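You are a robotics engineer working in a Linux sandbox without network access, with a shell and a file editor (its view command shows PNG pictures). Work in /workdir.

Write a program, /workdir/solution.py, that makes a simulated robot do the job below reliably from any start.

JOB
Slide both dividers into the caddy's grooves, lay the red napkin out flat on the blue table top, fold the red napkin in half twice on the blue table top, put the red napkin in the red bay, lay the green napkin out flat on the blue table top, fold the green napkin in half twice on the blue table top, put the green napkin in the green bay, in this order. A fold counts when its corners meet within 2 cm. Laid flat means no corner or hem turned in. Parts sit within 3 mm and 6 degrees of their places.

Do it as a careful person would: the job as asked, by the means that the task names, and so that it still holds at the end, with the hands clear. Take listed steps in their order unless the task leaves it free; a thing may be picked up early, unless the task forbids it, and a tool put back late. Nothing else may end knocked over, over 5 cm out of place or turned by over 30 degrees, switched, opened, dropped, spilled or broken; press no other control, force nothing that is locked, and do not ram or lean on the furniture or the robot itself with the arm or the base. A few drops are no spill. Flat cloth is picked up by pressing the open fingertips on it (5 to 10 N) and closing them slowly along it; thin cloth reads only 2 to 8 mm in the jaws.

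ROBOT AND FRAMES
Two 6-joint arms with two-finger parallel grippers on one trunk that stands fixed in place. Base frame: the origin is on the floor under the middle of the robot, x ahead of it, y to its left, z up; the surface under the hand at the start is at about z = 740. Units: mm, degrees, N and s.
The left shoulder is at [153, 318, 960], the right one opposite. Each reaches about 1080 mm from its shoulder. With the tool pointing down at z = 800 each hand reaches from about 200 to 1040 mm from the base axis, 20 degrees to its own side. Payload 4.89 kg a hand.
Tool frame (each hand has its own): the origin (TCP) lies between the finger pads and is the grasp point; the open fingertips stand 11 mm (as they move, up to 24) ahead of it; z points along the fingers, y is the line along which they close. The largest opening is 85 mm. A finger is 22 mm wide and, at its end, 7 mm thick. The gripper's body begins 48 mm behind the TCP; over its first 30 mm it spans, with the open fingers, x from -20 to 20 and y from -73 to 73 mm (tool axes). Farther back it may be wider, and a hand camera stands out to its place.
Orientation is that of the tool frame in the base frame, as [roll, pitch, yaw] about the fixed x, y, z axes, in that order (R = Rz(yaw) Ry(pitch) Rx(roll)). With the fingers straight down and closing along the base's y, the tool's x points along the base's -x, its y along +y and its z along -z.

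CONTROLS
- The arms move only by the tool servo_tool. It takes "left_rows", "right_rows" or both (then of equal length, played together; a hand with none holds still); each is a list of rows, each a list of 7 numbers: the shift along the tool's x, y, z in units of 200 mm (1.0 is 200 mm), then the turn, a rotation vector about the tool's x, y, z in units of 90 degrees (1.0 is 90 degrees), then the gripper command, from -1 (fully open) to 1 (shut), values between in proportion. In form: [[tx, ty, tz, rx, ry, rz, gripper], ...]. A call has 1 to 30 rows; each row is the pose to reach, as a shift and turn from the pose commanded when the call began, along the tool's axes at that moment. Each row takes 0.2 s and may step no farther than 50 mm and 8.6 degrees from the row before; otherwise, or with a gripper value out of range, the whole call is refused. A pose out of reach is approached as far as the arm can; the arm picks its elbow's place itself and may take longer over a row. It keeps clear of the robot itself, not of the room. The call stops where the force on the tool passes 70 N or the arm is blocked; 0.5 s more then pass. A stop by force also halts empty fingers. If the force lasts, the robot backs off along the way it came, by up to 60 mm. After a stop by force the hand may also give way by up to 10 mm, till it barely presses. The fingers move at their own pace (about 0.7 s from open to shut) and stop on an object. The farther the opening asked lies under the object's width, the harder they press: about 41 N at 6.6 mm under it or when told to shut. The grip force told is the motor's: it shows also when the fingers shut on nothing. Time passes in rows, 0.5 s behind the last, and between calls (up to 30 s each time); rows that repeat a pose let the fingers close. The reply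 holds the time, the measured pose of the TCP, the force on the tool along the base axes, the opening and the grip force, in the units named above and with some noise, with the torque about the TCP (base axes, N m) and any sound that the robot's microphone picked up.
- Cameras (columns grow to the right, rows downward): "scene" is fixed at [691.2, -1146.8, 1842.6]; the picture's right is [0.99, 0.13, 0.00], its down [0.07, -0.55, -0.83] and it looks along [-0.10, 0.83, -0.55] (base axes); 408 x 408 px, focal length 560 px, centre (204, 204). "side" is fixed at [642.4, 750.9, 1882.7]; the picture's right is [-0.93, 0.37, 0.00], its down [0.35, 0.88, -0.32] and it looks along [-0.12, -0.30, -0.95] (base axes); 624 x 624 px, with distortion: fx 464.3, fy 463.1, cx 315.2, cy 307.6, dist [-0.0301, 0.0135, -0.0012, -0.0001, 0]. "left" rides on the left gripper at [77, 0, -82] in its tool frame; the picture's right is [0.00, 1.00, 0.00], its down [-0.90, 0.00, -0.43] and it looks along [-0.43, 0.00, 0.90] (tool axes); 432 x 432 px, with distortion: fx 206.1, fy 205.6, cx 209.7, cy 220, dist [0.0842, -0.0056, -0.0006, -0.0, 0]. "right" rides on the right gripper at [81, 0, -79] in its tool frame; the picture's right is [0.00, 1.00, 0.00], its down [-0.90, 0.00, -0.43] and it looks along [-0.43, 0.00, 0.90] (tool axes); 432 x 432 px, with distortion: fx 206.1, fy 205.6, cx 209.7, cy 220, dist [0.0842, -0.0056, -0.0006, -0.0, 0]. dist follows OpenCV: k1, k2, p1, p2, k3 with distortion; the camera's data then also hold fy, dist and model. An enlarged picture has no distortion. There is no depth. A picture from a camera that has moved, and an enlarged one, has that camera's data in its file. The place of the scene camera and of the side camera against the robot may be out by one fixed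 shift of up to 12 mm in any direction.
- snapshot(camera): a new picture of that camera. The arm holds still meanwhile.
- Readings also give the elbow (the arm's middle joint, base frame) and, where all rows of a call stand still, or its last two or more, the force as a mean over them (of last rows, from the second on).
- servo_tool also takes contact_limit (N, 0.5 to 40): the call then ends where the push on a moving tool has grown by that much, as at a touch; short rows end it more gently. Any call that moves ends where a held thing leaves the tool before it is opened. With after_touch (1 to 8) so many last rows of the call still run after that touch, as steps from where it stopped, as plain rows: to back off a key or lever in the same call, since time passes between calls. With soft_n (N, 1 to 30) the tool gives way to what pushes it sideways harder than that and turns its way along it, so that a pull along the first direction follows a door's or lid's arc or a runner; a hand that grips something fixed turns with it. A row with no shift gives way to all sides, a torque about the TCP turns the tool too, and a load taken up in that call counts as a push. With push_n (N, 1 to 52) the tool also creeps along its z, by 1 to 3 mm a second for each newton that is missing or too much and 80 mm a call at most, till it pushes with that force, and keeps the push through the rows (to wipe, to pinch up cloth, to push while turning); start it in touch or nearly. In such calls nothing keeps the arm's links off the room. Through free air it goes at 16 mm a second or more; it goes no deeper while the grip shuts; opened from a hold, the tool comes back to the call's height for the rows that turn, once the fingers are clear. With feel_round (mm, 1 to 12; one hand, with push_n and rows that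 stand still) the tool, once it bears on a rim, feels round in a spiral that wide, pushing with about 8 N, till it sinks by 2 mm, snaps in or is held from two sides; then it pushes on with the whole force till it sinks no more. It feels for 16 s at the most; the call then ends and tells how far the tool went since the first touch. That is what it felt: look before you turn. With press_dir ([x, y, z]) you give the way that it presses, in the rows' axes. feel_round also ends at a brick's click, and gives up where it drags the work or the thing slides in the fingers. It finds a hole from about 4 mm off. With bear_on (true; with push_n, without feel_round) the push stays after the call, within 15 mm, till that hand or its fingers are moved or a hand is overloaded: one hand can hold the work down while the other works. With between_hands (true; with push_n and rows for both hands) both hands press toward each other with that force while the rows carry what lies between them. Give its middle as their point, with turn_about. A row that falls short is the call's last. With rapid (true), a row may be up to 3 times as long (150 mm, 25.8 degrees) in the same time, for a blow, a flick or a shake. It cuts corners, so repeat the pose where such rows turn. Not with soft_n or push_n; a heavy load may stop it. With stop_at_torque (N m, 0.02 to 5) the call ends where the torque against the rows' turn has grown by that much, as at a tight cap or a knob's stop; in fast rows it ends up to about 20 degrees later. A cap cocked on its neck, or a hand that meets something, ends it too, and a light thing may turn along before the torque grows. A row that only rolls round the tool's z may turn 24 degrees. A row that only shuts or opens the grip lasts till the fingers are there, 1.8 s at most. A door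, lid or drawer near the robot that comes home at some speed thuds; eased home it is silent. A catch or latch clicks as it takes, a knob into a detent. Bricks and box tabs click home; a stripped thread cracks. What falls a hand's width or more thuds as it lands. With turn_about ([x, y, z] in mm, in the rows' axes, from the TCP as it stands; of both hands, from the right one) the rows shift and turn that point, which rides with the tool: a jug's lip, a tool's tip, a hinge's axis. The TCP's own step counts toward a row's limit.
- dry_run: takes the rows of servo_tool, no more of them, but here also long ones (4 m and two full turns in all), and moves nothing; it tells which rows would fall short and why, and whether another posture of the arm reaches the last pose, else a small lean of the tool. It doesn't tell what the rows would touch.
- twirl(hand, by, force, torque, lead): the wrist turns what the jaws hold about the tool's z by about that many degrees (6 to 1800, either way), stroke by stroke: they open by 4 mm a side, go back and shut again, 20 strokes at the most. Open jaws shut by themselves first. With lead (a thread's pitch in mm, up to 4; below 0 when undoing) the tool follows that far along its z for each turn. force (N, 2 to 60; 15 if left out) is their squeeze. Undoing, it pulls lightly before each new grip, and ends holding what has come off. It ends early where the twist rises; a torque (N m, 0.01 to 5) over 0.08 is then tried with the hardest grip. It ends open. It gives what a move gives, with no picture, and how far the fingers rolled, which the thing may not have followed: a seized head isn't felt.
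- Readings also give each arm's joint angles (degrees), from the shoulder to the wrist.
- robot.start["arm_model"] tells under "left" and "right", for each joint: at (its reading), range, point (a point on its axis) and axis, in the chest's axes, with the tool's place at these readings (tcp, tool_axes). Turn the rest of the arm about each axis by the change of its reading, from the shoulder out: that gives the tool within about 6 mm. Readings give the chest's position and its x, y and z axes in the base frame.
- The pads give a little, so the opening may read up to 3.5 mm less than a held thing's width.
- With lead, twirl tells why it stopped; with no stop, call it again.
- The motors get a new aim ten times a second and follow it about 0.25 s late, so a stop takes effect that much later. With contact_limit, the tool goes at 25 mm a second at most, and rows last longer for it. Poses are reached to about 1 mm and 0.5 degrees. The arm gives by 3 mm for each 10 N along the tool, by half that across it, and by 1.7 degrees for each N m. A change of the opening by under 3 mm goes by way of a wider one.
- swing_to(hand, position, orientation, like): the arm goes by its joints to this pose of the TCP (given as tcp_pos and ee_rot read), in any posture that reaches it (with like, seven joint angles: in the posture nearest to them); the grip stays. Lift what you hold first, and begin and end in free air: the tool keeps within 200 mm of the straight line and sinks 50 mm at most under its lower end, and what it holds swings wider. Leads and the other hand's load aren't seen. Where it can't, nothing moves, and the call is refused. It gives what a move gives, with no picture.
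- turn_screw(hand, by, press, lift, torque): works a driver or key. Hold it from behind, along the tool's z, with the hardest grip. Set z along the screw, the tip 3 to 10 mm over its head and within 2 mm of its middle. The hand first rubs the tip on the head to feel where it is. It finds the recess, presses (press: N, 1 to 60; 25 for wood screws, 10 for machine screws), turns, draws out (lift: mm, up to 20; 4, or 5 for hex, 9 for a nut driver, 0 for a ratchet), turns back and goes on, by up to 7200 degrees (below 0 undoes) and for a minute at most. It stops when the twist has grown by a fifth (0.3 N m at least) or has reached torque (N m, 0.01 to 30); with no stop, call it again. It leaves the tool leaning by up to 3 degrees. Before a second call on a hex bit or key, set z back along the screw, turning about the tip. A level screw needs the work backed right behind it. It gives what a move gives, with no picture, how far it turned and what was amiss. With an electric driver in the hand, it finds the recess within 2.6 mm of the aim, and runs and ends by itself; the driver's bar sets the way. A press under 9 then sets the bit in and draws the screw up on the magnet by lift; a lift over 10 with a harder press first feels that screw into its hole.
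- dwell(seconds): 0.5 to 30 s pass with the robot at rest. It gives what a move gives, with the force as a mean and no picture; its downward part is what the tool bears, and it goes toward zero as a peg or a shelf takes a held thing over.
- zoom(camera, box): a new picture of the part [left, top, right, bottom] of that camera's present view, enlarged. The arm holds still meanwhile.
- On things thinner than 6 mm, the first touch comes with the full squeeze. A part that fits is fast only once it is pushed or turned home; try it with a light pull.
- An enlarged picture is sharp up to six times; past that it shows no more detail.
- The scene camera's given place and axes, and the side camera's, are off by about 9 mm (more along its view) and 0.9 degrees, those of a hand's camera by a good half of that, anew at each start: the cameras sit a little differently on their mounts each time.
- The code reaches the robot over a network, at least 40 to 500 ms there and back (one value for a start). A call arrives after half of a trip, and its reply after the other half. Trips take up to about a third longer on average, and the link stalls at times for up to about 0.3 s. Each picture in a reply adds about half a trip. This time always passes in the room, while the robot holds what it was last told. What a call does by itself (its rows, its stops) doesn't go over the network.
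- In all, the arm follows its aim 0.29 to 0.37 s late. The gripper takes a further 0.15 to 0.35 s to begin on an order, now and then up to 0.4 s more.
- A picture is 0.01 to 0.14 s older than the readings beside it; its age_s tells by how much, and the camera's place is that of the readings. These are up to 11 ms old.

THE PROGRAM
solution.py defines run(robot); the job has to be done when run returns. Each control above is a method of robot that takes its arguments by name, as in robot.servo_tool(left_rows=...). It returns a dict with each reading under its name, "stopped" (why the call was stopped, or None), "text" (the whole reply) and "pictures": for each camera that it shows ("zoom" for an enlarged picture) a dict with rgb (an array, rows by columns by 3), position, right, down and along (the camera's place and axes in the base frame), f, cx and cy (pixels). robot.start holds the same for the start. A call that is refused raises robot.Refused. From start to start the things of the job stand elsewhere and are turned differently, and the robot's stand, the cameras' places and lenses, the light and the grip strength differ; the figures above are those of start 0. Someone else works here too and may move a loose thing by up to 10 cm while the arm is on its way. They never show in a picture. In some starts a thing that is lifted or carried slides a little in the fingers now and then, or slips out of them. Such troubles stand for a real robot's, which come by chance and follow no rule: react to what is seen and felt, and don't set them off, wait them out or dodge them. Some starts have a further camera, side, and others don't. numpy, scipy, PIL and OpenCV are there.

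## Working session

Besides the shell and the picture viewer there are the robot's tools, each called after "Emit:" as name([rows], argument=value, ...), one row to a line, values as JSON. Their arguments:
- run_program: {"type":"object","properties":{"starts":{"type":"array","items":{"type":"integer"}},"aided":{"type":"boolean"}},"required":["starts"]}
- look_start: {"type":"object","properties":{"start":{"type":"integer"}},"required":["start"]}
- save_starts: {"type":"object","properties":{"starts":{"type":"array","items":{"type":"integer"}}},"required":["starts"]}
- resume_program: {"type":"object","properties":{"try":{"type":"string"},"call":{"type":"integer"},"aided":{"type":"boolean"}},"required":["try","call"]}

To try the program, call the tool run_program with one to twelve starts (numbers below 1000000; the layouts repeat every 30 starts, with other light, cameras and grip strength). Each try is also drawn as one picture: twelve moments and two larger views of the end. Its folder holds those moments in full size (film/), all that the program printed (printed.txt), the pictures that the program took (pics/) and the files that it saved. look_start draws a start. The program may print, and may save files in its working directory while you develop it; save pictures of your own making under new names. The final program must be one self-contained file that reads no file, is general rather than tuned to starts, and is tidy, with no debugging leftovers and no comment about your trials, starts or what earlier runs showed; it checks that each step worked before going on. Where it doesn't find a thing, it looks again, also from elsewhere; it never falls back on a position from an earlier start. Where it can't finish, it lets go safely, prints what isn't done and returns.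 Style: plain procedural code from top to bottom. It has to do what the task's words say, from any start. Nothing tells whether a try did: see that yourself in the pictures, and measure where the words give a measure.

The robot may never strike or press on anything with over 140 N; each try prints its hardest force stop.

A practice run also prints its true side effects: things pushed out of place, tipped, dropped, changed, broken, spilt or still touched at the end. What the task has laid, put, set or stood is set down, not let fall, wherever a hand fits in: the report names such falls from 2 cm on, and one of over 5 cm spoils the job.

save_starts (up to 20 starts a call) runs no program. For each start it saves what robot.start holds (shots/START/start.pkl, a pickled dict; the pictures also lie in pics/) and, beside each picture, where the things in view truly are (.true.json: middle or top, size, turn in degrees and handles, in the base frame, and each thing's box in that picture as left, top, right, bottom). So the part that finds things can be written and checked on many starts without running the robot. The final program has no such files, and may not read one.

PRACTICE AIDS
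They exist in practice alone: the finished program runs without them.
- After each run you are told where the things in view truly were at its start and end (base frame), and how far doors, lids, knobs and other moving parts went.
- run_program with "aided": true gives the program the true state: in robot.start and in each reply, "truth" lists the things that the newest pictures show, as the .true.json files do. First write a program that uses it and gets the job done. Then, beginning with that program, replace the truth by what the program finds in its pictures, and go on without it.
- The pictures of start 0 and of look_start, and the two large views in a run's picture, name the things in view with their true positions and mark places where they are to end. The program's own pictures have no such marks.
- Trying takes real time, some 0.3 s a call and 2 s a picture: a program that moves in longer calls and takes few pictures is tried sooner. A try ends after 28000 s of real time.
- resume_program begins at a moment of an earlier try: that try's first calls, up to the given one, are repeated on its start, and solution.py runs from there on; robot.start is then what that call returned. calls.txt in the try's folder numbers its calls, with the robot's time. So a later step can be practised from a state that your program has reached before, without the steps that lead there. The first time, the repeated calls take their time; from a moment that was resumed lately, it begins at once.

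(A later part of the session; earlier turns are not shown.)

```bash
cd /workdir; ls; wc -l src/*.py; cat mk.sh; cat e.py
```

```text
brief.py
corners.py
dv.py
e.py
e034.py
e058.py
e061.py
e_fold.py
kin.py
last.py
last.sh
lib0.py
lib1.py
mk.sh
mock.py
mont.py
off.py
per0.py
pics
runs
seq.py
shots
solution.py
src
src_033
src_045
src_046
src_048
src_049
src_052
src_058
src_061
st.py
start0
t1.py
tab.py
v
views.py
  178 src/a_motion.py
   80 src/b_camera.py
  149 src/c_caddy.py
   60 src/d_table.py
   75 src/dev.py
  290 src/e_divider.py
  201 src/f_cloth.py
  137 src/g_handle.py
  304 src/h_napkin.py
  230 src/i_fold.py
 1704 total
#!/bin/bash
cat src/[a-z]_*.py src/dev.py e.py > solution.py; python3 -m pyflakes solution.py 2>/dev/null; python3 -c "import ast;ast.parse(open('/workdir/solution.py').read())"
def run(robot):
    begin(robot); n = run_number(); V['cap'] = 1250
    ok = find_bearings(); trace('bearings', ok, world['caddy'], world['table'].tolist())
    try:
        home = []
        for c in SIDE:
            ok = fit_divider(c, home); trace('fitted', c, ok); home += [c] * ok
        for k, colour in enumerate(SIDE):
            V['colour'] = colour; V['tries'] = 6
            log('VARIANT', V)
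            view = lay_flat(colour)
            view = view and fold_once(colour, view)
            view = view and turn_over(colour, view)
            if not (view and stow(colour, view)) and not k: dump(colour)
    except Timeout: print('cap')
```

```bash
cd /workdir; cat src/a_motion.py src/b_camera.py src/dev.py
```

```text
import cv2
import numpy as np
from scipy import ndimage, optimize
from scipy.spatial.transform import Rotation

HANDS = ('left', 'right')
SHOULDER = {'left': np.array([60.0, 420.0, 960.0]), 'right': np.array([60.0, -420.0, 960.0])}
TIP = 24.0  # the shut fingertips stand this far ahead of the TCP

world = {}  # the robot, its last reply and what has been measured
aim = {}    # per hand: fingertip x, y, z, yaw, lean along x, lean along y, opening
told = {}   # per hand: the tool pose last commanded


# ---------------------------------------------------------------- geometry

def vec(*parts):
    return np.hstack(parts).astype(float)


def norm(v):
    return np.linalg.norm(v, axis=-1)


def unit(v):
    return np.asarray(v, float) / norm(v)


def cross(a, b):
    return a[..., 0] * b[..., 1] - a[..., 1] * b[..., 0]


def heading(v):
    return np.degrees(np.arctan2(v[1], v[0]))


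def towards(angle):
    return vec(np.cos(np.radians(angle)), np.sin(np.radians(angle)))


def wrap(angle, low=-180, period=360):
    return (angle - low) % period + low


# ---------------------------------------------------------------- moving

def reading(hand, name):
    return world['reply'][f'{hand}_{name}']


def measured_pose(hand):
    turn = Rotation.from_euler('xyz', reading(hand, 'ee_rot'), degrees=True)
    return vec(reading(hand, 'tcp_pos')), turn.as_matrix()


def tip_rise(opening):
    """How far open fingertips stand behind shut ones."""
    return TIP + 32.6 - np.sqrt(57.15 ** 2 - (opening / 2 - 4.9) ** 2)


def leaning(lean):
    return Rotation.from_rotvec([lean[1], -lean[0], 0], degrees=True)


def wrist_middle(hand, place):
    """The yaw at which the wrist is in the middle of its range, with the hand at this place."""
    out = place - SHOULDER[hand][:2]
    return heading(out) + np.degrees(np.arcsin(127 / norm(out))) * (1 if hand == 'left' else -1)


def wrist_yaw(hand, place, yaw):
    """The yaw, or the nearest to it, that the wrist can take at this place."""
    middle = wrist_middle(hand, place)
    return middle + np.clip(wrap(yaw - middle), -163, 163)


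def tool_pose(hand, goal):
    """The TCP pose for an aim. The hand leans outward where it would not reach upright."""
    out = goal[:2] - SHOULDER[hand][:2]
    tilts = np.radians(np.arange(0, 35, 0.25))
    ahead = np.sqrt(out @ out - 127 ** 2) - 266 * np.sin(tilts) - 100 * np.cos(tilts)
    above = goal[2] + 266 * np.cos(tilts) - 100 * np.sin(tilts) - SHOULDER[hand][2]
    need = np.degrees(tilts[np.argmax(vec(np.hypot(ahead, above)[:-1], 0) < 810)])
    lean = goal[4:6] + (unit(out) * max(0, need - goal[4:6] @ unit(out)) if need else 0)
    yaw = np.clip(goal[3], *(wrist_middle(hand, goal[:2]) + vec(-166, 166)))
    axes = (leaning(lean) * Rotation.from_euler('z', yaw, degrees=True)).as_matrix() * [-1, 1, -1]
    return goal[:3] - axes[:, 2] * TIP, axes


def take_stock(hand):
    """Make the aim what the arm really does."""
    told[hand] = place, axes = measured_pose(hand)
    fingers = axes[:, 2]
    lean = fingers[:2] / max(norm(fingers[:2]), 1e-9) * np.degrees(np.arccos(min(1, -fingers[2])))
    upright = leaning(lean).inv().apply(axes[:, 1])
    joints = reading(hand, 'joint angles')
    wound = (joints[6] - joints[0]) * (1 if hand == 'left' else -1)
    opening = aim[hand][6] if hand in aim else min(85, reading(hand, 'gripper_width'))
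    aim[hand] = vec(place + fingers * TIP, wrap(heading(upright) - 90, wound - 180), lean, opening)


def play(paths, **options):
    """Run the hands through lists of aims. Returns why they ended early, or None."""
    for first in range(0, len(next(iter(paths.values()))), 30):
        rows = {}
        for hand, path in paths.items():
            start, start_axes = told[hand]
            rows[hand + '_rows'] = []
            for aim[hand] in path[first:first + 30]:
                told[hand] = place, axes = tool_pose(hand, aim[hand])
                turn = Rotation.from_matrix(start_axes.T @ axes).as_rotvec(degrees=True)
                grip = np.clip(1 - 2 * aim[hand][6] / 85, -1, 1)
                rows[hand + '_rows'].append(vec(start_axes.T @ (place - start) / 200, turn / 90, grip).tolist())
        world['reply'] = world['robot'].servo_tool(**rows, **options)
        short = 'out of reach' in world['reply']['text']
        if world['reply']['stopped'] or short:
            for hand in paths:
                take_stock(hand)
            return world['reply']['stopped'] or 'out of reach'
    return None


def to(at=None, z=None, yaw=None, lean=None, opening=None, by=None):
    """A waypoint; what is left out stays as it is."""
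    return dict(at=at, z=z, yaw=yaw, lean=lean, opening=opening, by=by)


def reached(start, waypoint):
    goal = start.copy()
    for key, part in (('at', slice(0, 2)), ('z', 2), ('yaw', 3), ('lean', slice(4, 6)), ('opening', 6)):
        if waypoint[key] is not None:
            goal[part] = waypoint[key]
    if waypoint['by'] is not None:
        goal[:3] += waypoint['by']
    return goal


def rows_allowed(hand, path):
    poses = [tool_pose(hand, goal) for goal in path]
    return all(norm(a[0] - b[0]) < 47 and Rotation.from_matrix(a[1].T @ b[1]).magnitude() < np.radians(7.8)
               for a, b in zip(poses, poses[1:]))


def move(ways, step=45, **options):
    """Move the hands together through their waypoints, by at most step mm a row."""
    paths = {hand: [aim[hand]] for hand in ways}
    for k in range(max(map(len, ways.values()))):
        legs = {hand: (paths[hand][-1], reached(paths[hand][-1], way[k] if k < len(way) else to()))
                for hand, way in ways.items()}
        count = max(1, *(int(np.ceil(norm(b[:3] - a[:3]) / step - 1e-6)) for a, b in legs.values()))
        while not all(rows_allowed(hand, np.linspace(a, b, count + 1)) for hand, (a, b) in legs.items()):
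            count += 1
        for hand, (a, b) in legs.items():
            paths[hand] += list(np.linspace(a, b, count + 1)[1:])
    return play({hand: path[1:] for hand, path in paths.items()}, **options)


def go(hand, *waypoints, **options):
    return move({hand: waypoints}, **options)


def go_all(hands, *waypoints, **options):
    return move({hand: waypoints for hand in hands}, **options)


def settle(*hands, within=0.4):
    """Take out the small difference between the aims and the measured poses."""
    goals = {hand: [aim[hand]] for hand in hands}
    for _ in range(4):
        for hand in hands:
            take_stock(hand)
        errors = [norm(aim[hand][:3] - goals[hand][0][:3]) for hand in hands]
        if max(errors) < within:
            aim.update({hand: goals[hand][0] for hand in hands})
            return
        play(goals)


# ---------------------------------------------------------------- cameras

def project(picture, points):
    local = (np.asarray(points, float) - picture['position']) @ picture['axes']
    return local[..., :2] / np.maximum(local[..., 2:], 1e-3) * picture['f'] + picture['centre']


def corrected(picture, error):
    """The picture with its camera shifted and turned by the error of the mount."""
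    return dict(picture, position=picture['position'] + picture['axes'] @ error[:3],
                axes=picture['axes'] @ Rotation.from_rotvec(error[3:], degrees=True).as_matrix())


def camera_data(shot):
    return dict(rgb=np.ascontiguousarray(shot['rgb']), position=vec(shot['position']), f=shot['f'],
                axes=np.array([shot['right'], shot['down'], shot['along']], float).T, centre=vec(shot['cx'], shot['cy']) - 0.5)


def note_camera(hand, shot):
    """Keep the hand camera's data in the tool's frame."""
    place, axes = measured_pose(hand)
    camera = camera_data(shot)
    world['camera', hand] = dict(camera, position=axes.T @ (camera['position'] - place), axes=axes.T @ camera['axes'])
    world['error', hand] = np.zeros(6)


def photo(hand, points=None):
    """An enlarged picture of the hand camera that takes in these points, or else its whole view."""
    camera = world['camera', hand]
    width = len(camera['rgb'])
    box = [0, 0, width, width]
    place, axes = measured_pose(hand)
    if points is not None:
        pixels = np.clip(project(camera, (np.asarray(points) - place) @ axes), 0, width)
        half = np.clip(np.ptp(pixels, axis=0).max() / 2 + 4, 30, width / 2)
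        middle = np.clip((pixels.min(0) + pixels.max(0)) / 2, half, width - half)
        box = [int(v) for v in vec(middle - half, middle + half)]
    shot = world['robot'].zoom(camera=hand, box=box)['pictures']['zoom']
    picture = corrected(camera_data(shot), world['error', hand])
    picture['fingers'] = project(picture, place + axes @ vec(15, 0, TIP - tip_rise(aim[hand][6])))[1]
    return picture


def square(centre, size, z):
    return [vec(vec(centre) + size / 2 * vec(i, j), z) for i in (-1, 1) for j in (-1, 1)]


def on_plane(picture, pixels, z):
    """Where the rays through these pixels meet the level plane at height z."""
    flat = (np.asarray(pixels, float) - picture['centre']) / picture['f']
    rays = flat @ picture['axes'][:, :2].T + picture['axes'][:, 2]
    return picture['position'][:2] + rays[..., :2] * (z - picture['position'][2]) / rays[..., 2:]


def top_view(picture, low, high, z, step=1.0):
    """The picture redrawn from straight above on the plane at height z; rows run along x."""
    x, y = np.meshgrid(np.arange(low[0], high[0], step), np.arange(low[1], high[1], step), indexing='ij')
    pixels = project(picture, np.stack([x, y, np.full(x.shape, z)], -1)).astype(np.float32)
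    rgb = cv2.remap(picture['rgb'].astype(np.float32), pixels[..., 0], pixels[..., 1], cv2.INTER_LINEAR,
                    borderMode=cv2.BORDER_REPLICATE)
    seen = ((pixels >= 0) & (pixels <= len(picture['rgb']) - 1)).all(-1)
    return dict(rgb=rgb, seen=seen, origin=vec(low), step=step, places=np.stack([x, y], -1), pixels=pixels)


def sample(view, layer, points):
    index = (np.asarray(points) - view['origin']) / view['step']
    return ndimage.map_coordinates(layer, [index[..., 0], index[..., 1]], order=1, mode='nearest')


def largest(mask):
    labels, count = ndimage.label(mask)
    return labels == 1 + np.argmax(np.bincount(labels.ravel(), minlength=2)[1:]) if count else mask


def outline(mask):
    """The outer border of a mask as (column, row) pairs."""
    borders = cv2.findContours(mask.astype(np.uint8), cv2.RETR_EXTERNAL, cv2.CHAIN_APPROX_NONE)[0]
    return max(borders, key=len)[:, 0].astype(float)


import time, pickle, os, re
T0 = time.time()
V = {}
_play = play
class Timeout(Exception): pass
def play(paths, **options):
    if world['reply']['clock'] > V.get('cap', 1e9): raise Timeout()
    r = _play(paths, **options)
    if r and 'as was asked' not in r:
        log('   STOP', round(world['reply']['clock'], 1), r, '|', ' | '.join(l for l in world['reply']['text'].split('\n') if 'reach' in l or 'stops so far' in l)[:300])
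    return r
_photo = photo
PICS = []
def photo(hand, points=None):
    p = _photo(hand, points)
    PICS.append(p); return p
def begin(robot):
    world['robot'] = robot; world['reply'] = robot.start
    if 'left_tcp_pos' not in world['reply']: world['reply'] = robot.dwell(seconds=0.5)
    for h in HANDS:
        take_stock(h)
        if aim[h][6] < 12: aim[h][6] = 0
        note_camera(h, robot.start['pictures'].get(h) or robot.snapshot(camera=h)['pictures'][h])
_log = open('log.txt', 'w')
def log(*a): print(*a, file=_log, flush=True)
np.set_printoptions(precision=1, suppress=True, linewidth=200, legacy='1.25')
def things(name): return [t for t in world['reply'].get('truth', []) if t['name'] == name]
def nap():
    t = things(V.get('colour', 'red') + ' napkin')
    return (np.array(t[0]['own_corners']).astype(int).tolist(), t[0]['lies_open'], t[0]['top_z']) if t else None
def trace(tag, *a):
    log(round(world['reply']['clock']), f'[{round(time.time()-T0)}]', tag, *[np.round(v, 2) if isinstance(v, (float, np.ndarray)) else v for v in a])
    if tag in ('divider', 'probe'): log('      truth', [(t['centre'], t['yaw'], t.get('tilt')) for t in things('divider')])
    if tag in ('carried', 'shut'): log('      ', nap())
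SHOWN = []
def show(tag, view):
    world['reply'] = world['robot'].dwell(seconds=0.5)
    SHOWN.append(tag); name = f'{len(SHOWN):02d}_{tag}'
    pickle.dump(dict(picture=PICS[-1], colour=V.get('colour'), truth=nap(), world={k: v for k, v in world.items() if k not in ('robot', 'reply', 'empty caddy')}, box=view and (view['origin'], view['places'][-1, -1]), aim=dict(aim)), open(name + '.pkl', 'wb'))
    trace('VIEW ' + name, view and round(view['area'], 2), view and [(c['tip'].round().tolist(), round(c['inward']), round(c['score'], 2)) for c in find_corners(view)]); log('      ', nap())
def restore(path):
    d = pickle.load(open('/workdir/runs/' + path, 'rb')); world.update(d['world']); V['colour'] = d['colour']; return d
def run_number(): return int(re.findall(r'start(\d+)', os.getcwd())[-1])
def peek(tag, centre, size=110, hand='left'):
    show(tag, look(hand, V['colour'], centre, size, aim[hand][3])); print(tag, nap())
def spread_of():
    t = nap()
    if not t: return None
    c = np.array(t[0], float); d = norm(c[:, None] - c[None])
    return np.sort(d[np.triu_indices(4, 1)]).round().tolist(), t[1], t[2]
def state(tag): log('STATE', round(world['reply']['clock']), tag, *((nap()[0], spread_of()[0][-1], nap()[2]) if nap() else ()), [reading(h, 'gripper_width') for h in HANDS if aim[h][6] < 5])
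SNAPS = []
def snap(tag, hands=HANDS):
    for h in hands:
        p = _photo(h, [aim[h][:3] + vec(i, j, k) for i in (-35, 35) for j in (-35, 35) for k in (-5, 45)])
        SNAPS.append(tag); cv2.imwrite(f'snap{len(SNAPS):02d}_{tag}_{h[0]}.png', p['rgb'][..., ::-1])
def dump(colour):
    put_down(); view = find_napkin(colour)
    if view and pinch({'left': spot(view['middle'], 0)}, 60):
        go('left', to(z=1090), to(bay_middle(world['caddy'], colour)[:2]), to(z=790), to(opening=30), to(), to(z=950))
def scene(tag, cams=('scene', 'side'), size=150, at=None):
    t = nap()
    if not t and at is None: return
    c = vec(at) if at is not None else (np.array(t[0], float).mean(0) + aim['left'][:3]) / 2
    for cam in cams:
        if cam not in world.setdefault('fixed', {}):
            try: world['fixed'][cam] = camera_data(world['robot'].snapshot(camera=cam)['pictures'][cam])
            except Exception: world['fixed'][cam] = None
        p = world['fixed'][cam]
        if p is None: continue
        u = project(p, c); half = size * p['f'] / norm(c - p['position']); u = np.clip(u, half, len(p['rgb']) - half)
        shot = world['robot'].zoom(camera=cam, box=[int(v) for v in vec(u - half, u + half)])['pictures']['zoom']
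        im = np.ascontiguousarray(shot['rgb'][..., ::-1])
        for i, q in enumerate(t[0] if t else ()): cv2.putText(im, str(i), tuple(int(k) for k in project(camera_data(shot), vec(q)) + (4, 4)), 0, 0.5, (255, 255, 0), 1)
        SNAPS.append(tag); cv2.imwrite(f'snap{len(SNAPS):02d}_{tag}_{cam}.png', im)
```

```bash
cd /workdir; cat src/c_caddy.py src/d_table.py
```

```text
# ---------------------------------------------------------------- the caddy

SIDE = {'red': -1, 'green': 1}
FELT = vec(34.4, 217.7, 95.6)  # from the caddy's middle to a felt's near edge, far edge and side edges
WALL = 39                # height of the walls over the felt
GROOVE = 22.5            # from the caddy's middle to that of a groove


def felt_colour(rgb, colour):
    """About 1 on felt of this colour, about 0 on wood and on the table."""
    red, green, blue = np.moveaxis(cv2.GaussianBlur(rgb.astype(np.float32), (0, 0), 0.7) + 3, -1, 0)
    tint = (green * green - red * blue) / (green * green + red * blue)
    return (tint - np.median(tint[abs(tint) < 0.2])) * SIDE[colour] * 2


def felt_border(picture, colour, near):
    """Pixels on the border of the felt that lies about the point near."""
    strength = cv2.resize(felt_colour(picture['rgb'], colour), None, fx=3, fy=3, interpolation=cv2.INTER_CUBIC)
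    within = np.zeros(strength.shape, np.uint8)
    cv2.fillPoly(within, [cv2.convexHull((project(picture, square(near[:2], 320, near[2])) * 3).astype(np.int32))], 1)
    level = 0.45
    for _ in range(2):
        mask = largest(cv2.morphologyEx((strength > level) * within, cv2.MORPH_OPEN, np.ones((9, 9))))
        if mask.sum() < 5000:
            return np.zeros((0, 2))
        level = np.median(strength[mask]) * 0.5
    border = (outline(mask)[::6] + 0.5) / 3 - 0.5
    return border[((border > 3) & (border < len(picture['rgb']) - 4)).all(1)]


def beyond_edges(points, colour, caddy):
    """How far points lie beyond each of the four edges of a felt; caddy is x, y, z, heading."""
    along, points = towards(caddy[3]) * SIDE[colour], points - caddy[:2]
    ahead, aside = points @ along, cross(along, points)
    return np.stack([FELT[0] - ahead, ahead - FELT[1], aside - FELT[2], -aside - FELT[2]], -1)


def fit_felts(borders, caddy, free):
    """Fit the caddy to felt borders (picture, colour, pixels), and with free the camera's error too."""
    def beyond(values):
        return [beyond_edges(on_plane(corrected(picture, values[4:]), pixels, values[2]), colour, values)
                for picture, colour, pixels in borders]

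    def misfit(changed):
        values[moving] = changed
        return np.vstack(beyond(values))[np.flatnonzero(clear), edge[clear]]

    values = vec(caddy, np.zeros(6))
    moving = [0, 1, 3]
    for scale in (20, 8, 3, 1, 0.4):
        edge = np.vstack(beyond(values)).argmax(1)
        eyes = [np.tile(beyond_edges(picture['position'][:2], colour, values), (len(pixels), 1))
                for picture, colour, pixels in borders]
        clear = (edge == 0) | (np.vstack(eyes)[np.arange(len(edge)), edge] < 0)
        fit = optimize.least_squares(misfit, values[moving], loss='cauchy', f_scale=scale, max_nfev=20)
        values[moving] = fit.x
        if free:
            moving = [0, 1, 3, *range(4, 10)]
    return values, np.median(abs(fit.fun))


def bay_middle(caddy, colour):
    return vec(caddy[:2] + towards(caddy[3]) * SIDE[colour] * FELT[:2].mean(), caddy[2])


def caddy_shape(caddy, z, margin=0):
    """The corners of the caddy's outside at height z."""
    along, across = towards(caddy[3]) * (FELT[1] + 13 + margin), towards(caddy[3] + 90) * (FELT[2] + 13 + margin)
    return [vec(caddy[:2] + i * along + j * across, z) for i in (-1, 1) for j in (-1, 1)]


def beyond_caddy(points):
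    """How far points lie outside the caddy."""
    along, points = towards(world['caddy'][3]), points - world['caddy'][:2]
    return np.maximum(abs(points @ along) - FELT[1], abs(cross(along, points)) - FELT[2]) - 13


def felt_borders(picture, caddy):
    return [(picture, colour, felt_border(picture, colour, bay_middle(caddy, colour))) for colour in SIDE]


def spot_caddy(view):
    """The caddy's rough place from its two felts, or None."""
    middles = []
    for colour in SIDE:
        mask = (felt_colour(view['rgb'], colour) > 0.5) & view['seen']
        mask = largest(ndimage.binary_opening(mask, iterations=int(20 / view['step'])))
        if mask.sum() * view['step'] ** 2 < 8000:
            return None
        middles.append(view['places'][mask].mean(0))
    return vec((middles[0] + middles[1]) / 2, world['z'] + 6, heading(middles[1] - middles[0]))


def calibrate(hand):
    """Measure how the hand's camera sits on its mount, from views of the caddy with the hand turned and leaned."""
    caddy, side = world['caddy'], -1 if hand == 'left' else 1
    borders = []
    for yaw, lean, shift in ((0, (15, 0), 90), (-90, (0, 0), 60), (0, (0, 0), -100), (90, (0, 15), -120), (90, (0, 0), 110)):
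        lean = vec(lean) * (1, side)
        middle = caddy[:2] + shift * towards(wrap(caddy[3], -90, 180)) + 50 * towards(yaw * side)
        place = vec(middle, caddy[2]) + leaning(lean).apply([0, 0, 270])
        go(hand, to(place[:2], place[2], yaw * side, lean, 85))
        borders += felt_borders(photo(hand, square(caddy[:2], 380, caddy[2])), caddy)
    if sum(len(pixels) > 50 for _, _, pixels in borders) < 7:
        return False
    values, misfit = fit_felts(borders, caddy, free=True)
    if misfit > 0.5 or norm(values[4:7]) > 35:
        return False
    world['caddy'] = values[:4]
    world['error', hand] = world['error', hand] + values[4:]
    return True


def measure_caddy(hand):
    """The caddy's place as seen from where the hand is, or None if it is not made out."""
    caddy = world['caddy']
    borders = felt_borders(photo(hand, square(caddy[:2], 330, caddy[2])), caddy)
    if min(len(pixels) for _, _, pixels in borders) < 50:
        return None
    values, misfit = fit_felts(borders, caddy, free=False)
    return values[:4] if misfit < 0.8 else None


def caddy_shift(caddy):
    return norm(caddy[:2] - world['caddy'][:2]) + 2 * abs(caddy[3] - world['caddy'][3])


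def check_caddy():
    """Measure the caddy with the left camera right above its middle. Returns whether it was made out."""
    for height in (190, 240, 300, 190):
        caddy = world['caddy']
        go('left', to(z=max(aim['left'][2], caddy[2] + 150)),
           to(caddy[:2], caddy[2] + height, wrap(caddy[3] - 90, -160, 180), (0, 0), 85))
        caddy = measure_caddy('left')
        if caddy is not None:
            shift, world['caddy'] = caddy_shift(caddy), caddy
            if shift < 8:
                return True
    return False


def caddy_pixels(picture, margin):
    """Where the caddy shows in a picture."""
    mask = np.zeros(picture['rgb'].shape[:2], np.uint8)
    corners = [caddy_shape(world['caddy'], world['z'] + z, margin) for z in (0, 6 + WALL)]
    cv2.fillPoly(mask, [cv2.convexHull(project(picture, np.vstack(corners)).astype(np.int32))], 1)
    return mask


# ---------------------------------------------------------------- the table

AREA = vec(250, -250), vec(1000, 950)  # what is searched in front of the robot


def warmth(view):
    """About 0 on the blue table, 0.2 on white cloth and 0.4 on wood, whatever the camera's colour cast."""
    red, green, blue = np.moveaxis(cv2.GaussianBlur(view['rgb'], (0, 0), 0.6) + 3, -1, 0)
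    warm = (red - blue) / (red + blue) + 0.15 * np.clip((red - 240) / 15, 0, 1)
    lit = view['seen'] & (green > 0.4 * np.median(green[view['seen'] | ~view['seen'].any()])) & (green < 1.35 * blue)
    if not lit.any():
        return warm
    bluest = np.percentile(warm[lit], 10)
    return warm - np.median(warm[lit & (warm < bluest + 0.08)])


def on_table(places, margin=0):
    return ((places > world['table'][0] + margin) & (places < world['table'][1] - margin)).all(-1)


def park(hand):
    side = 1 if hand == 'left' else -1
    go(hand, to(z=max(aim[hand][2], world['z'] + 130), lean=(0, 0)))
    go(hand, to((440, 130 + 480 * side), world['z'] + 320, 0, (0, 0)))


def survey(attempt=0):
    """A top view of the whole table with the left camera. Notes its edges and the caddy, and returns it, or None."""
    if aim['right'][1] > -300:
        park('right')
    place = vec(520, 350) + [(0, 0), (-30, -110), (-30, 110)][attempt % 3]
    go('left', to(z=max(aim['left'][2], world['z'] + 260)), to(place, world['z'] + 480, 0, (0, 0), 85))
    picture = photo('left')
    view = top_view(picture, *AREA, world['z'], 3.0)
    view['picture'] = picture
    view['bare'] = largest(ndimage.binary_opening((warmth(view) < 0.09) & view['seen'], iterations=2))
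    if view['bare'].sum() * view['step'] ** 2 < 100000:
        return None
    world['table'] = np.percentile(view['places'][view['bare']], [0.1, 99.9], axis=0)
    caddy = spot_caddy(view)
    if 'caddy' not in world and caddy is not None:
        world['caddy'] = caddy
    return view


def find_bearings():
    """Measure the table, the caddy and both hand cameras."""
    world['z'] = 740.0
    for attempt in range(3):
        world.pop('caddy', None)
        if survey(attempt) is not None and 'caddy' in world and calibrate('left'):
            park('left')
            done = calibrate('right')
            park('right')
            if done and check_caddy():
                world['empty caddy'] = caddy_view()
                return True
    return False
```

```bash
cd /workdir; cat src/e_divider.py
```

```text
# ---------------------------------------------------------------- the dividers

LENGTH, THICK, TALL = 198, 10, 52
GRIP_DEPTH = 26  # of the fingertips under a divider's top


def wood_view(picture, low, high, step, lying=False):
    """A top view at the height of a divider's upper face, with how much each place looks like wood on the table."""
    view = top_view(picture, low, high, world['z'] + (THICK if lying else TALL), step)
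    usable = view['seen'] & (cv2.remap(caddy_pixels(picture, 2), view['pixels'], None, cv2.INTER_NEAREST) == 0)
    usable &= on_table(on_plane(picture, view['pixels'], world['z']), 6)
    if lying:
        dyed = ndimage.binary_opening(abs(felt_colour(view['rgb'], 'red')) > 0.3, np.ones((int(1 + 4 / step),) * 2)) & usable
        usable &= ~ndimage.maximum_filter(dyed, int(30 / step))
    wood = np.clip((warmth(view) - 0.05) / (0.19 if lying else 0.27), 0, 1) * usable
    return dict(view, wood=wood.astype(np.float32), usable=usable * 1.0, width=TALL if lying else THICK)


def spot_dividers(view, least=0.7):
    """Rough places of the dividers on the table, as x, y, heading."""
    half = int(LENGTH / 2 / view['step']) + 6
    offsets = np.dstack(np.mgrid[-half:half + 1, -half:half + 1]) * view['step']
    headings = np.arange(-180, 0, 2.0)
    scores = []
    for angle in headings:
        beside = abs(offsets @ towards(angle)) < LENGTH / 2
        aside = abs(offsets @ towards(angle + 90)) - view['width'] / 2
        core, flanks = beside & (aside < -1.5), beside & (aside > 17) & (aside < 25)
        kernel = core / core.sum() - 0.4 * flanks / flanks.sum()
        scores.append(cv2.filter2D(view['wood'], -1, kernel.astype(np.float32), borderType=cv2.BORDER_CONSTANT))
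    best, turn = np.max(scores, 0), np.argmax(scores, 0)
    bars = []
    while best.max() > least and len(bars) < 3:
        index = np.unravel_index(np.argmax(best), best.shape)
        bars.append(vec(view['places'][index], wrap(headings[turn[index]], -160, 180)))
        offset = view['places'] - bars[-1][:2]
        best[(abs(cross(towards(bars[-1][2]), offset)) < 25) & (norm(offset) < 120)] = 0
    return bars


def bar_score(view, bar, rim):
    """How well the outline of a divider's upper face at x, y, heading parts wood from table."""
    along, across = towards(bar[2]) * LENGTH / 2, towards(bar[2] + 90) * view['width'] / 2
    steps, score = np.linspace(-1, 1, 41)[:, None], 0
    for out, run in ((along, across * 0.6), (-along, across * 0.6), (across, along * 0.96), (-across, along * 0.96)):
        edge, depths = bar[:2] + out + steps * run, np.linspace(0.2, 1, 4)[:, None, None] * rim * unit(out)
        contrast = sample(view, view['wood'], edge - depths * min(1, 8 / rim)) - sample(view, view['wood'], edge + depths)
        score += (contrast * sample(view, view['usable'], edge + unit(out) * (rim + 2))).mean()
    return score / 4


def aim_at_divider(bar):
    """Hover over a divider and measure it until the hand is right above it. Returns its place and whether it lies."""
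    for _ in range(5):
        go('left', to(bar[:2], world['z'] + 220, bar[2], (0, 0), 85))
        picture = photo('left', square(bar[:2], 250, world['z'] + TALL))
        for lying, least in ((True, 0.8), (False, 0.7)):
            bars = spot_dividers(wood_view(picture, bar[:2] - 150, bar[:2] + 150, 2.0, lying), least)
            bars = [other for other in bars if norm(other[:2] - bar[:2]) < (35 if lying else 130)]
            if bars:
                break
        else:
            return None, False
        found = min(bars, key=lambda other: norm(other[:2] - bar[:2]))
        found[2] = wrap(found[2], bar[2] - 90, 180)
        view = wood_view(picture, found[:2] - 125, found[:2] + 125, 0.5, lying)
        for rim in (12, 5, 2.5):
            simplex = found + np.vstack([np.zeros(3), np.diag([1, 1, 0.4])]) * rim / 2
            found = optimize.minimize(lambda guess: -bar_score(view, guess, rim), found, method='Nelder-Mead',
                                      options=dict(initial_simplex=simplex, xatol=0.03, fatol=1e-4)).x
        if norm(found[:2] - bar[:2]) < 3 and abs(found[2] - bar[2]) < 2:
            return found, lying
        bar = vec(found[:2], wrap(found[2], -160, 180))
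    return None, False


def holds(hand, width):
    return abs(reading(hand, 'gripper_width') - width) < 4


def grasp_divider(bar):
    """Grip the standing divider at its middle and lift it. Returns its middle along the hand's heading, or None."""
    top = world['z'] + TALL
    go('left', to(bar[:2], top + 12, bar[2], opening=32))
    if not go('left', to(z=top - GRIP_DEPTH), step=5, contact_limit=8):
        settle('left', within=0.7)
        go('left', to(opening=0), to(), to())
        offset = (bar[:2] - measured_pose('left')[0][:2]) @ towards(bar[2])
        if holds('left', THICK) and not go('left', to(z=top + TALL + 14 - GRIP_DEPTH), step=25):
            return offset
    let_go('left')
    return None


def let_go(hand):
    """Open a hand round a divider and rise clear."""
    go(hand, to(opening=32), to(), to(), to(z=max(aim[hand][2], world['z'] + 150)))


def set_divider_down(hand, place, yaw):
    """Stand the held divider on the table."""
    go(hand, to(z=max(aim[hand][2], world['z'] + 2 * TALL + 14 - GRIP_DEPTH)), step=15)
    go(hand, to(place, yaw=yaw, lean=(0, 0)), to(z=world['z'] + TALL - GRIP_DEPTH + 25), step=30)
    if holds(hand, THICK):
        go(hand, to(z=world['z'] + TALL - GRIP_DEPTH - 12), step=4, contact_limit=12)
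    let_go(hand)


def stand_up(bar, place):
    """Take a divider that lies on its side, pass it to the right hand and stand it at a place on the table."""
    go('left', to(bar[:2] - 45 * towards(bar[2]), world['z'] + 25, bar[2], opening=75))
    settle('left', within=0.7)
    if not go('left', to(z=world['z'] + 1.5 - tip_rise(TALL)), step=5, contact_limit=8):
        go('left', to(opening=0), to(), to())
    if holds('left', TALL):
        go('left', to(z=world['z'] + 90), to((430, 280), world['z'] + 130, 0, (0, -45)), step=25)
    if holds('left', TALL):
        slant = np.sqrt(0.5)
        grip = aim['left'][:3] + (75, 7 * slant, 7 * slant)
        ready = grip + 70 * vec(0, -slant, slant)
        go('right', to(ready[:2] - (0, 120), ready[2] + 100, 180, (0, 45), 40), to(ready[:2], ready[2]))
        if holds('left', TALL) and not go('right', to(grip[:2], grip[2]), step=5, contact_limit=8):
            go('right', to(opening=0), to(), to())
        if holds('right', THICK):
            go('left', to(opening=80), to(), to(), to(by=(0, 70, 70)), to(by=(0, 150, 60), lean=(0, 0)))
            set_divider_down('right', place - (0, 30), 90)
        else:
            go('right', to(opening=40), to(), to(ready[:2], ready[2]))
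        park('right')
    if holds('left', TALL):
        go('left', to(bar[:2] - 45 * towards(bar[2]), world['z'] + 90, bar[2], (0, 0)), to(z=world['z'] + 25), step=25)
        go('left', to(z=world['z'] - 5), step=4, contact_limit=6)
    go('left', to(opening=80), to(), to(), to(z=max(aim['left'][2], world['z'] + 150)))


def groove(colour):
    """The middle of the groove beside a bay and the hand's heading along it."""
    caddy = world['caddy']
    return vec(caddy[:2] + towards(caddy[3]) * SIDE[colour] * GROOVE, wrap(caddy[3] - 90, -160, 180))


def slide_in(colour, offset):
    """Lower the held divider into a groove, feeling for it. Returns whether it went in."""
    seated = world['caddy'][2] + TALL - GRIP_DEPTH
    place = groove(colour)
    middle = place[:2] - offset * towards(place[2])
    if go('left', to(middle, seated + TALL + 14, place[2]), step=30):
        return False
    caddy = measure_caddy('left')
    trace('held check', caddy)
    if caddy is not None and caddy_shift(caddy) > 12:
        return False
    go('left', to(z=seated + WALL + 6), step=25)
    settle('left')
    free = vec(reading('left', 'ft_torque')[:2])
    stopped = go('left', to(z=seated + WALL - 7), step=3, contact_limit=4)
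    twist = norm(vec(reading('left', 'ft_torque')[:2]) - free)
    trace('probe', bool(stopped), twist, reading('left', 'force'), aim['left'][2] - seated)
    if not holds('left', THICK):
        return False
    if stopped or twist > 0.12:
        spiral = [to(middle + 1.3 * turn * towards(360 * turn)) for turn in np.linspace(0.25, 2, 15)]
        go('left', to(by=(0, 0, -1.5)), *spiral, to(middle))
    go('left', to(z=seated - 6), step=5, contact_limit=6)
    trace('down', aim['left'][2] - seated, reading('left', 'force'), reading('left', 'ft_torque'))
    return holds('left', THICK) and aim['left'][2] < seated + 11


def divider_sits(colour):
    """Press on the divider's top with the shut fingers; it must stand at the height of one that is home."""
    place, top = groove(colour), world['caddy'][2] + TALL
    home = False
    for shift in (0, 70, -70, 0):
        go('left', to(z=max(aim['left'][2], top + 45)), to(place[:2] + shift * towards(place[2]), top + 45, place[2], opening=0))
        go('left', to(z=top + (35 if shift else 20)))
        touched = go('left', to(z=top - 6), step=4, contact_limit=14 if shift else 8)
        trace('sits', colour, shift, bool(touched), aim['left'][2] - top)
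        home = bool(touched) and not shift and abs(aim['left'][2] - top) < 2.5
        if home or not (touched or shift):
            break
    go('left', to(z=top + 120))
    return home


def caddy_view():
    """A top view of the caddy and its surroundings at the height of its walls, with how bright the wood in it is."""
    caddy = world['caddy']
    go('left', to(z=max(aim['left'][2], caddy[2] + 150)), to(caddy[:2] + (0, 30), caddy[2] + 290, -90, (0, 0), 85))
    picture = photo('left')
    view = top_view(picture, caddy[:2] - (300, 170), caddy[:2] + 300, caddy[2] + WALL, 2.0)
    view['seen'] &= (view['pixels'][..., 1] < picture['fingers'] - 8) & on_table(view['places'], -20)
    wooden = (warmth(view) > 0.15) & (abs(felt_colour(view['rgb'], 'red')) < 0.25)
    view['wood'] = view['rgb'][..., 1] / np.median(view['rgb'][..., 1][view['seen']]) * wooden * view['seen']
    return view


def off_caddy(bar):
    """How far a divider is from the caddy."""
    return beyond_caddy(bar[:2] + np.outer(np.linspace(-0.5, 0.5, 21), LENGTH * towards(bar[2]))).min()


def dividers_on_table(picture):
    """Rough places of the dividers that lie or stand on the table."""
    lying = spot_dividers(wood_view(picture, *AREA, 3.0, True), 0.8)
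    standing = [bar for bar in spot_dividers(wood_view(picture, *AREA, 3.0))
                if all(norm(bar[:2] - other[:2]) > 40 for other in lying)]
    return [bar for bar in lying + standing if off_caddy(bar) > 0]


def stray_divider(home):
    """A divider that rests in or on the caddy but is not home. Returns its place and whether it lies."""
    view, empty = caddy_view(), world['empty caddy']
    before = ndimage.maximum_filter(empty['wood'] * (beyond_caddy(view['places']) < 10), 3)
    new = (view['wood'] > 1.1 * before) & empty['seen']
    for colour in home:
        offset = view['places'] - groove(colour)[:2]
        new &= (abs(cross(towards(groove(colour)[2]), offset)) > 10) | (norm(offset) > 105)
    wood = ndimage.binary_opening(new, np.ones((2, 2))).astype(np.float32)
    for lying in (True, False):
        for bar in spot_dividers(dict(view, wood=wood, width=TALL if lying else THICK), 0.55):
            if off_caddy(bar) < 20:
                return bar, lying
    return None, False


def free_spot(view):
    """Where a divider can be stood on the table, across the robot's front."""
    room = ndimage.distance_transform_edt(view['bare']) * view['step']
    return max((vec(x, y) for x in range(480, 610, 20) for y in (300, 325, 350)),
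               key=lambda place: sample(view, room, place + np.outer(np.linspace(-100, 100, 9), (0, 1))).min())


def clear_stray(bar, lying, place):
    """Feel for a stray divider's top, lift it off the caddy and set it down at a place on the table."""
    width, depth, floor = (TALL, 11, world['z'] + 1.5) if lying else (THICK, GRIP_DEPTH, world['z'] + 8)
    for shift in (0, -65, 65):
        point = bar[:2] + shift * towards(bar[2])
        go('left', to(z=max(aim['left'][2], world['z'] + 130)), to(point, world['z'] + 115, bar[2], (0, 0), 0))
        go('left', to(z=floor), step=4, contact_limit=3)
        top = aim['left'][2]
        trace('tap', top)
        if top < world['z'] + (THICK - 3 if lying else TALL - 3):
            continue
        go('left', to(z=world['z'] + 115), to(opening=width + 22), to(), to(z=top + 15))
        go('left', to(z=max(top - depth, floor) - tip_rise(width)), step=4, contact_limit=6)
        go('left', to(opening=0), to(), to())
        trace('stray', bar, lying, top, aim['left'][2], reading('left', 'gripper_width'))
        if holds('left', width) and not go('left', to(z=world['z'] + 115), step=6, contact_limit=12):
            go('left', to(place + (0, shift), yaw=-90), to(z=world['z'] + 75), step=30)
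            if holds('left', width):
                go('left', to(z=world['z'] - tip_rise(width)), step=4, contact_limit=10)
            go('left', to(opening=width + 22), to(), to(), to(z=world['z'] + 150))
            return
        go('left', to(opening=width + 22), to(), to())
    go('left', to(z=world['z'] + 130))


def fit_divider(colour, home):
    """Take a divider from the table and slide it into the groove beside a bay."""
    puzzled = False
    for attempt in range(12):
        view = survey(attempt) if check_caddy() else None
        trace('caddy', world['caddy'])
        if not view:
            continue
        bars = dividers_on_table(view['picture'])
        bar, lying = stray_divider(home) if puzzled or len(bars) + len(home) < 2 else (None, False)
        if bar is not None:
            clear_stray(bar, lying, free_spot(view))
            continue
        if not bars:
            continue
        bar, lying = aim_at_divider(min(bars, key=lambda other: other[0]))
        puzzled = bar is None
        trace('divider', bar, lying)
        if lying:
            stand_up(bar, free_spot(view))
            continue
        offset = None if bar is None else grasp_divider(bar)
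        if offset is None:
            continue
        if not slide_in(colour, offset) and holds('left', THICK):
            set_divider_down('left', bar[:2], bar[2])
            continue
        go('left', to(opening=24), to(), to())
        if off_caddy(vec(aim['left'][:2], aim['left'][3])) < -60 and divider_sits(colour):
            return True
    return False
```

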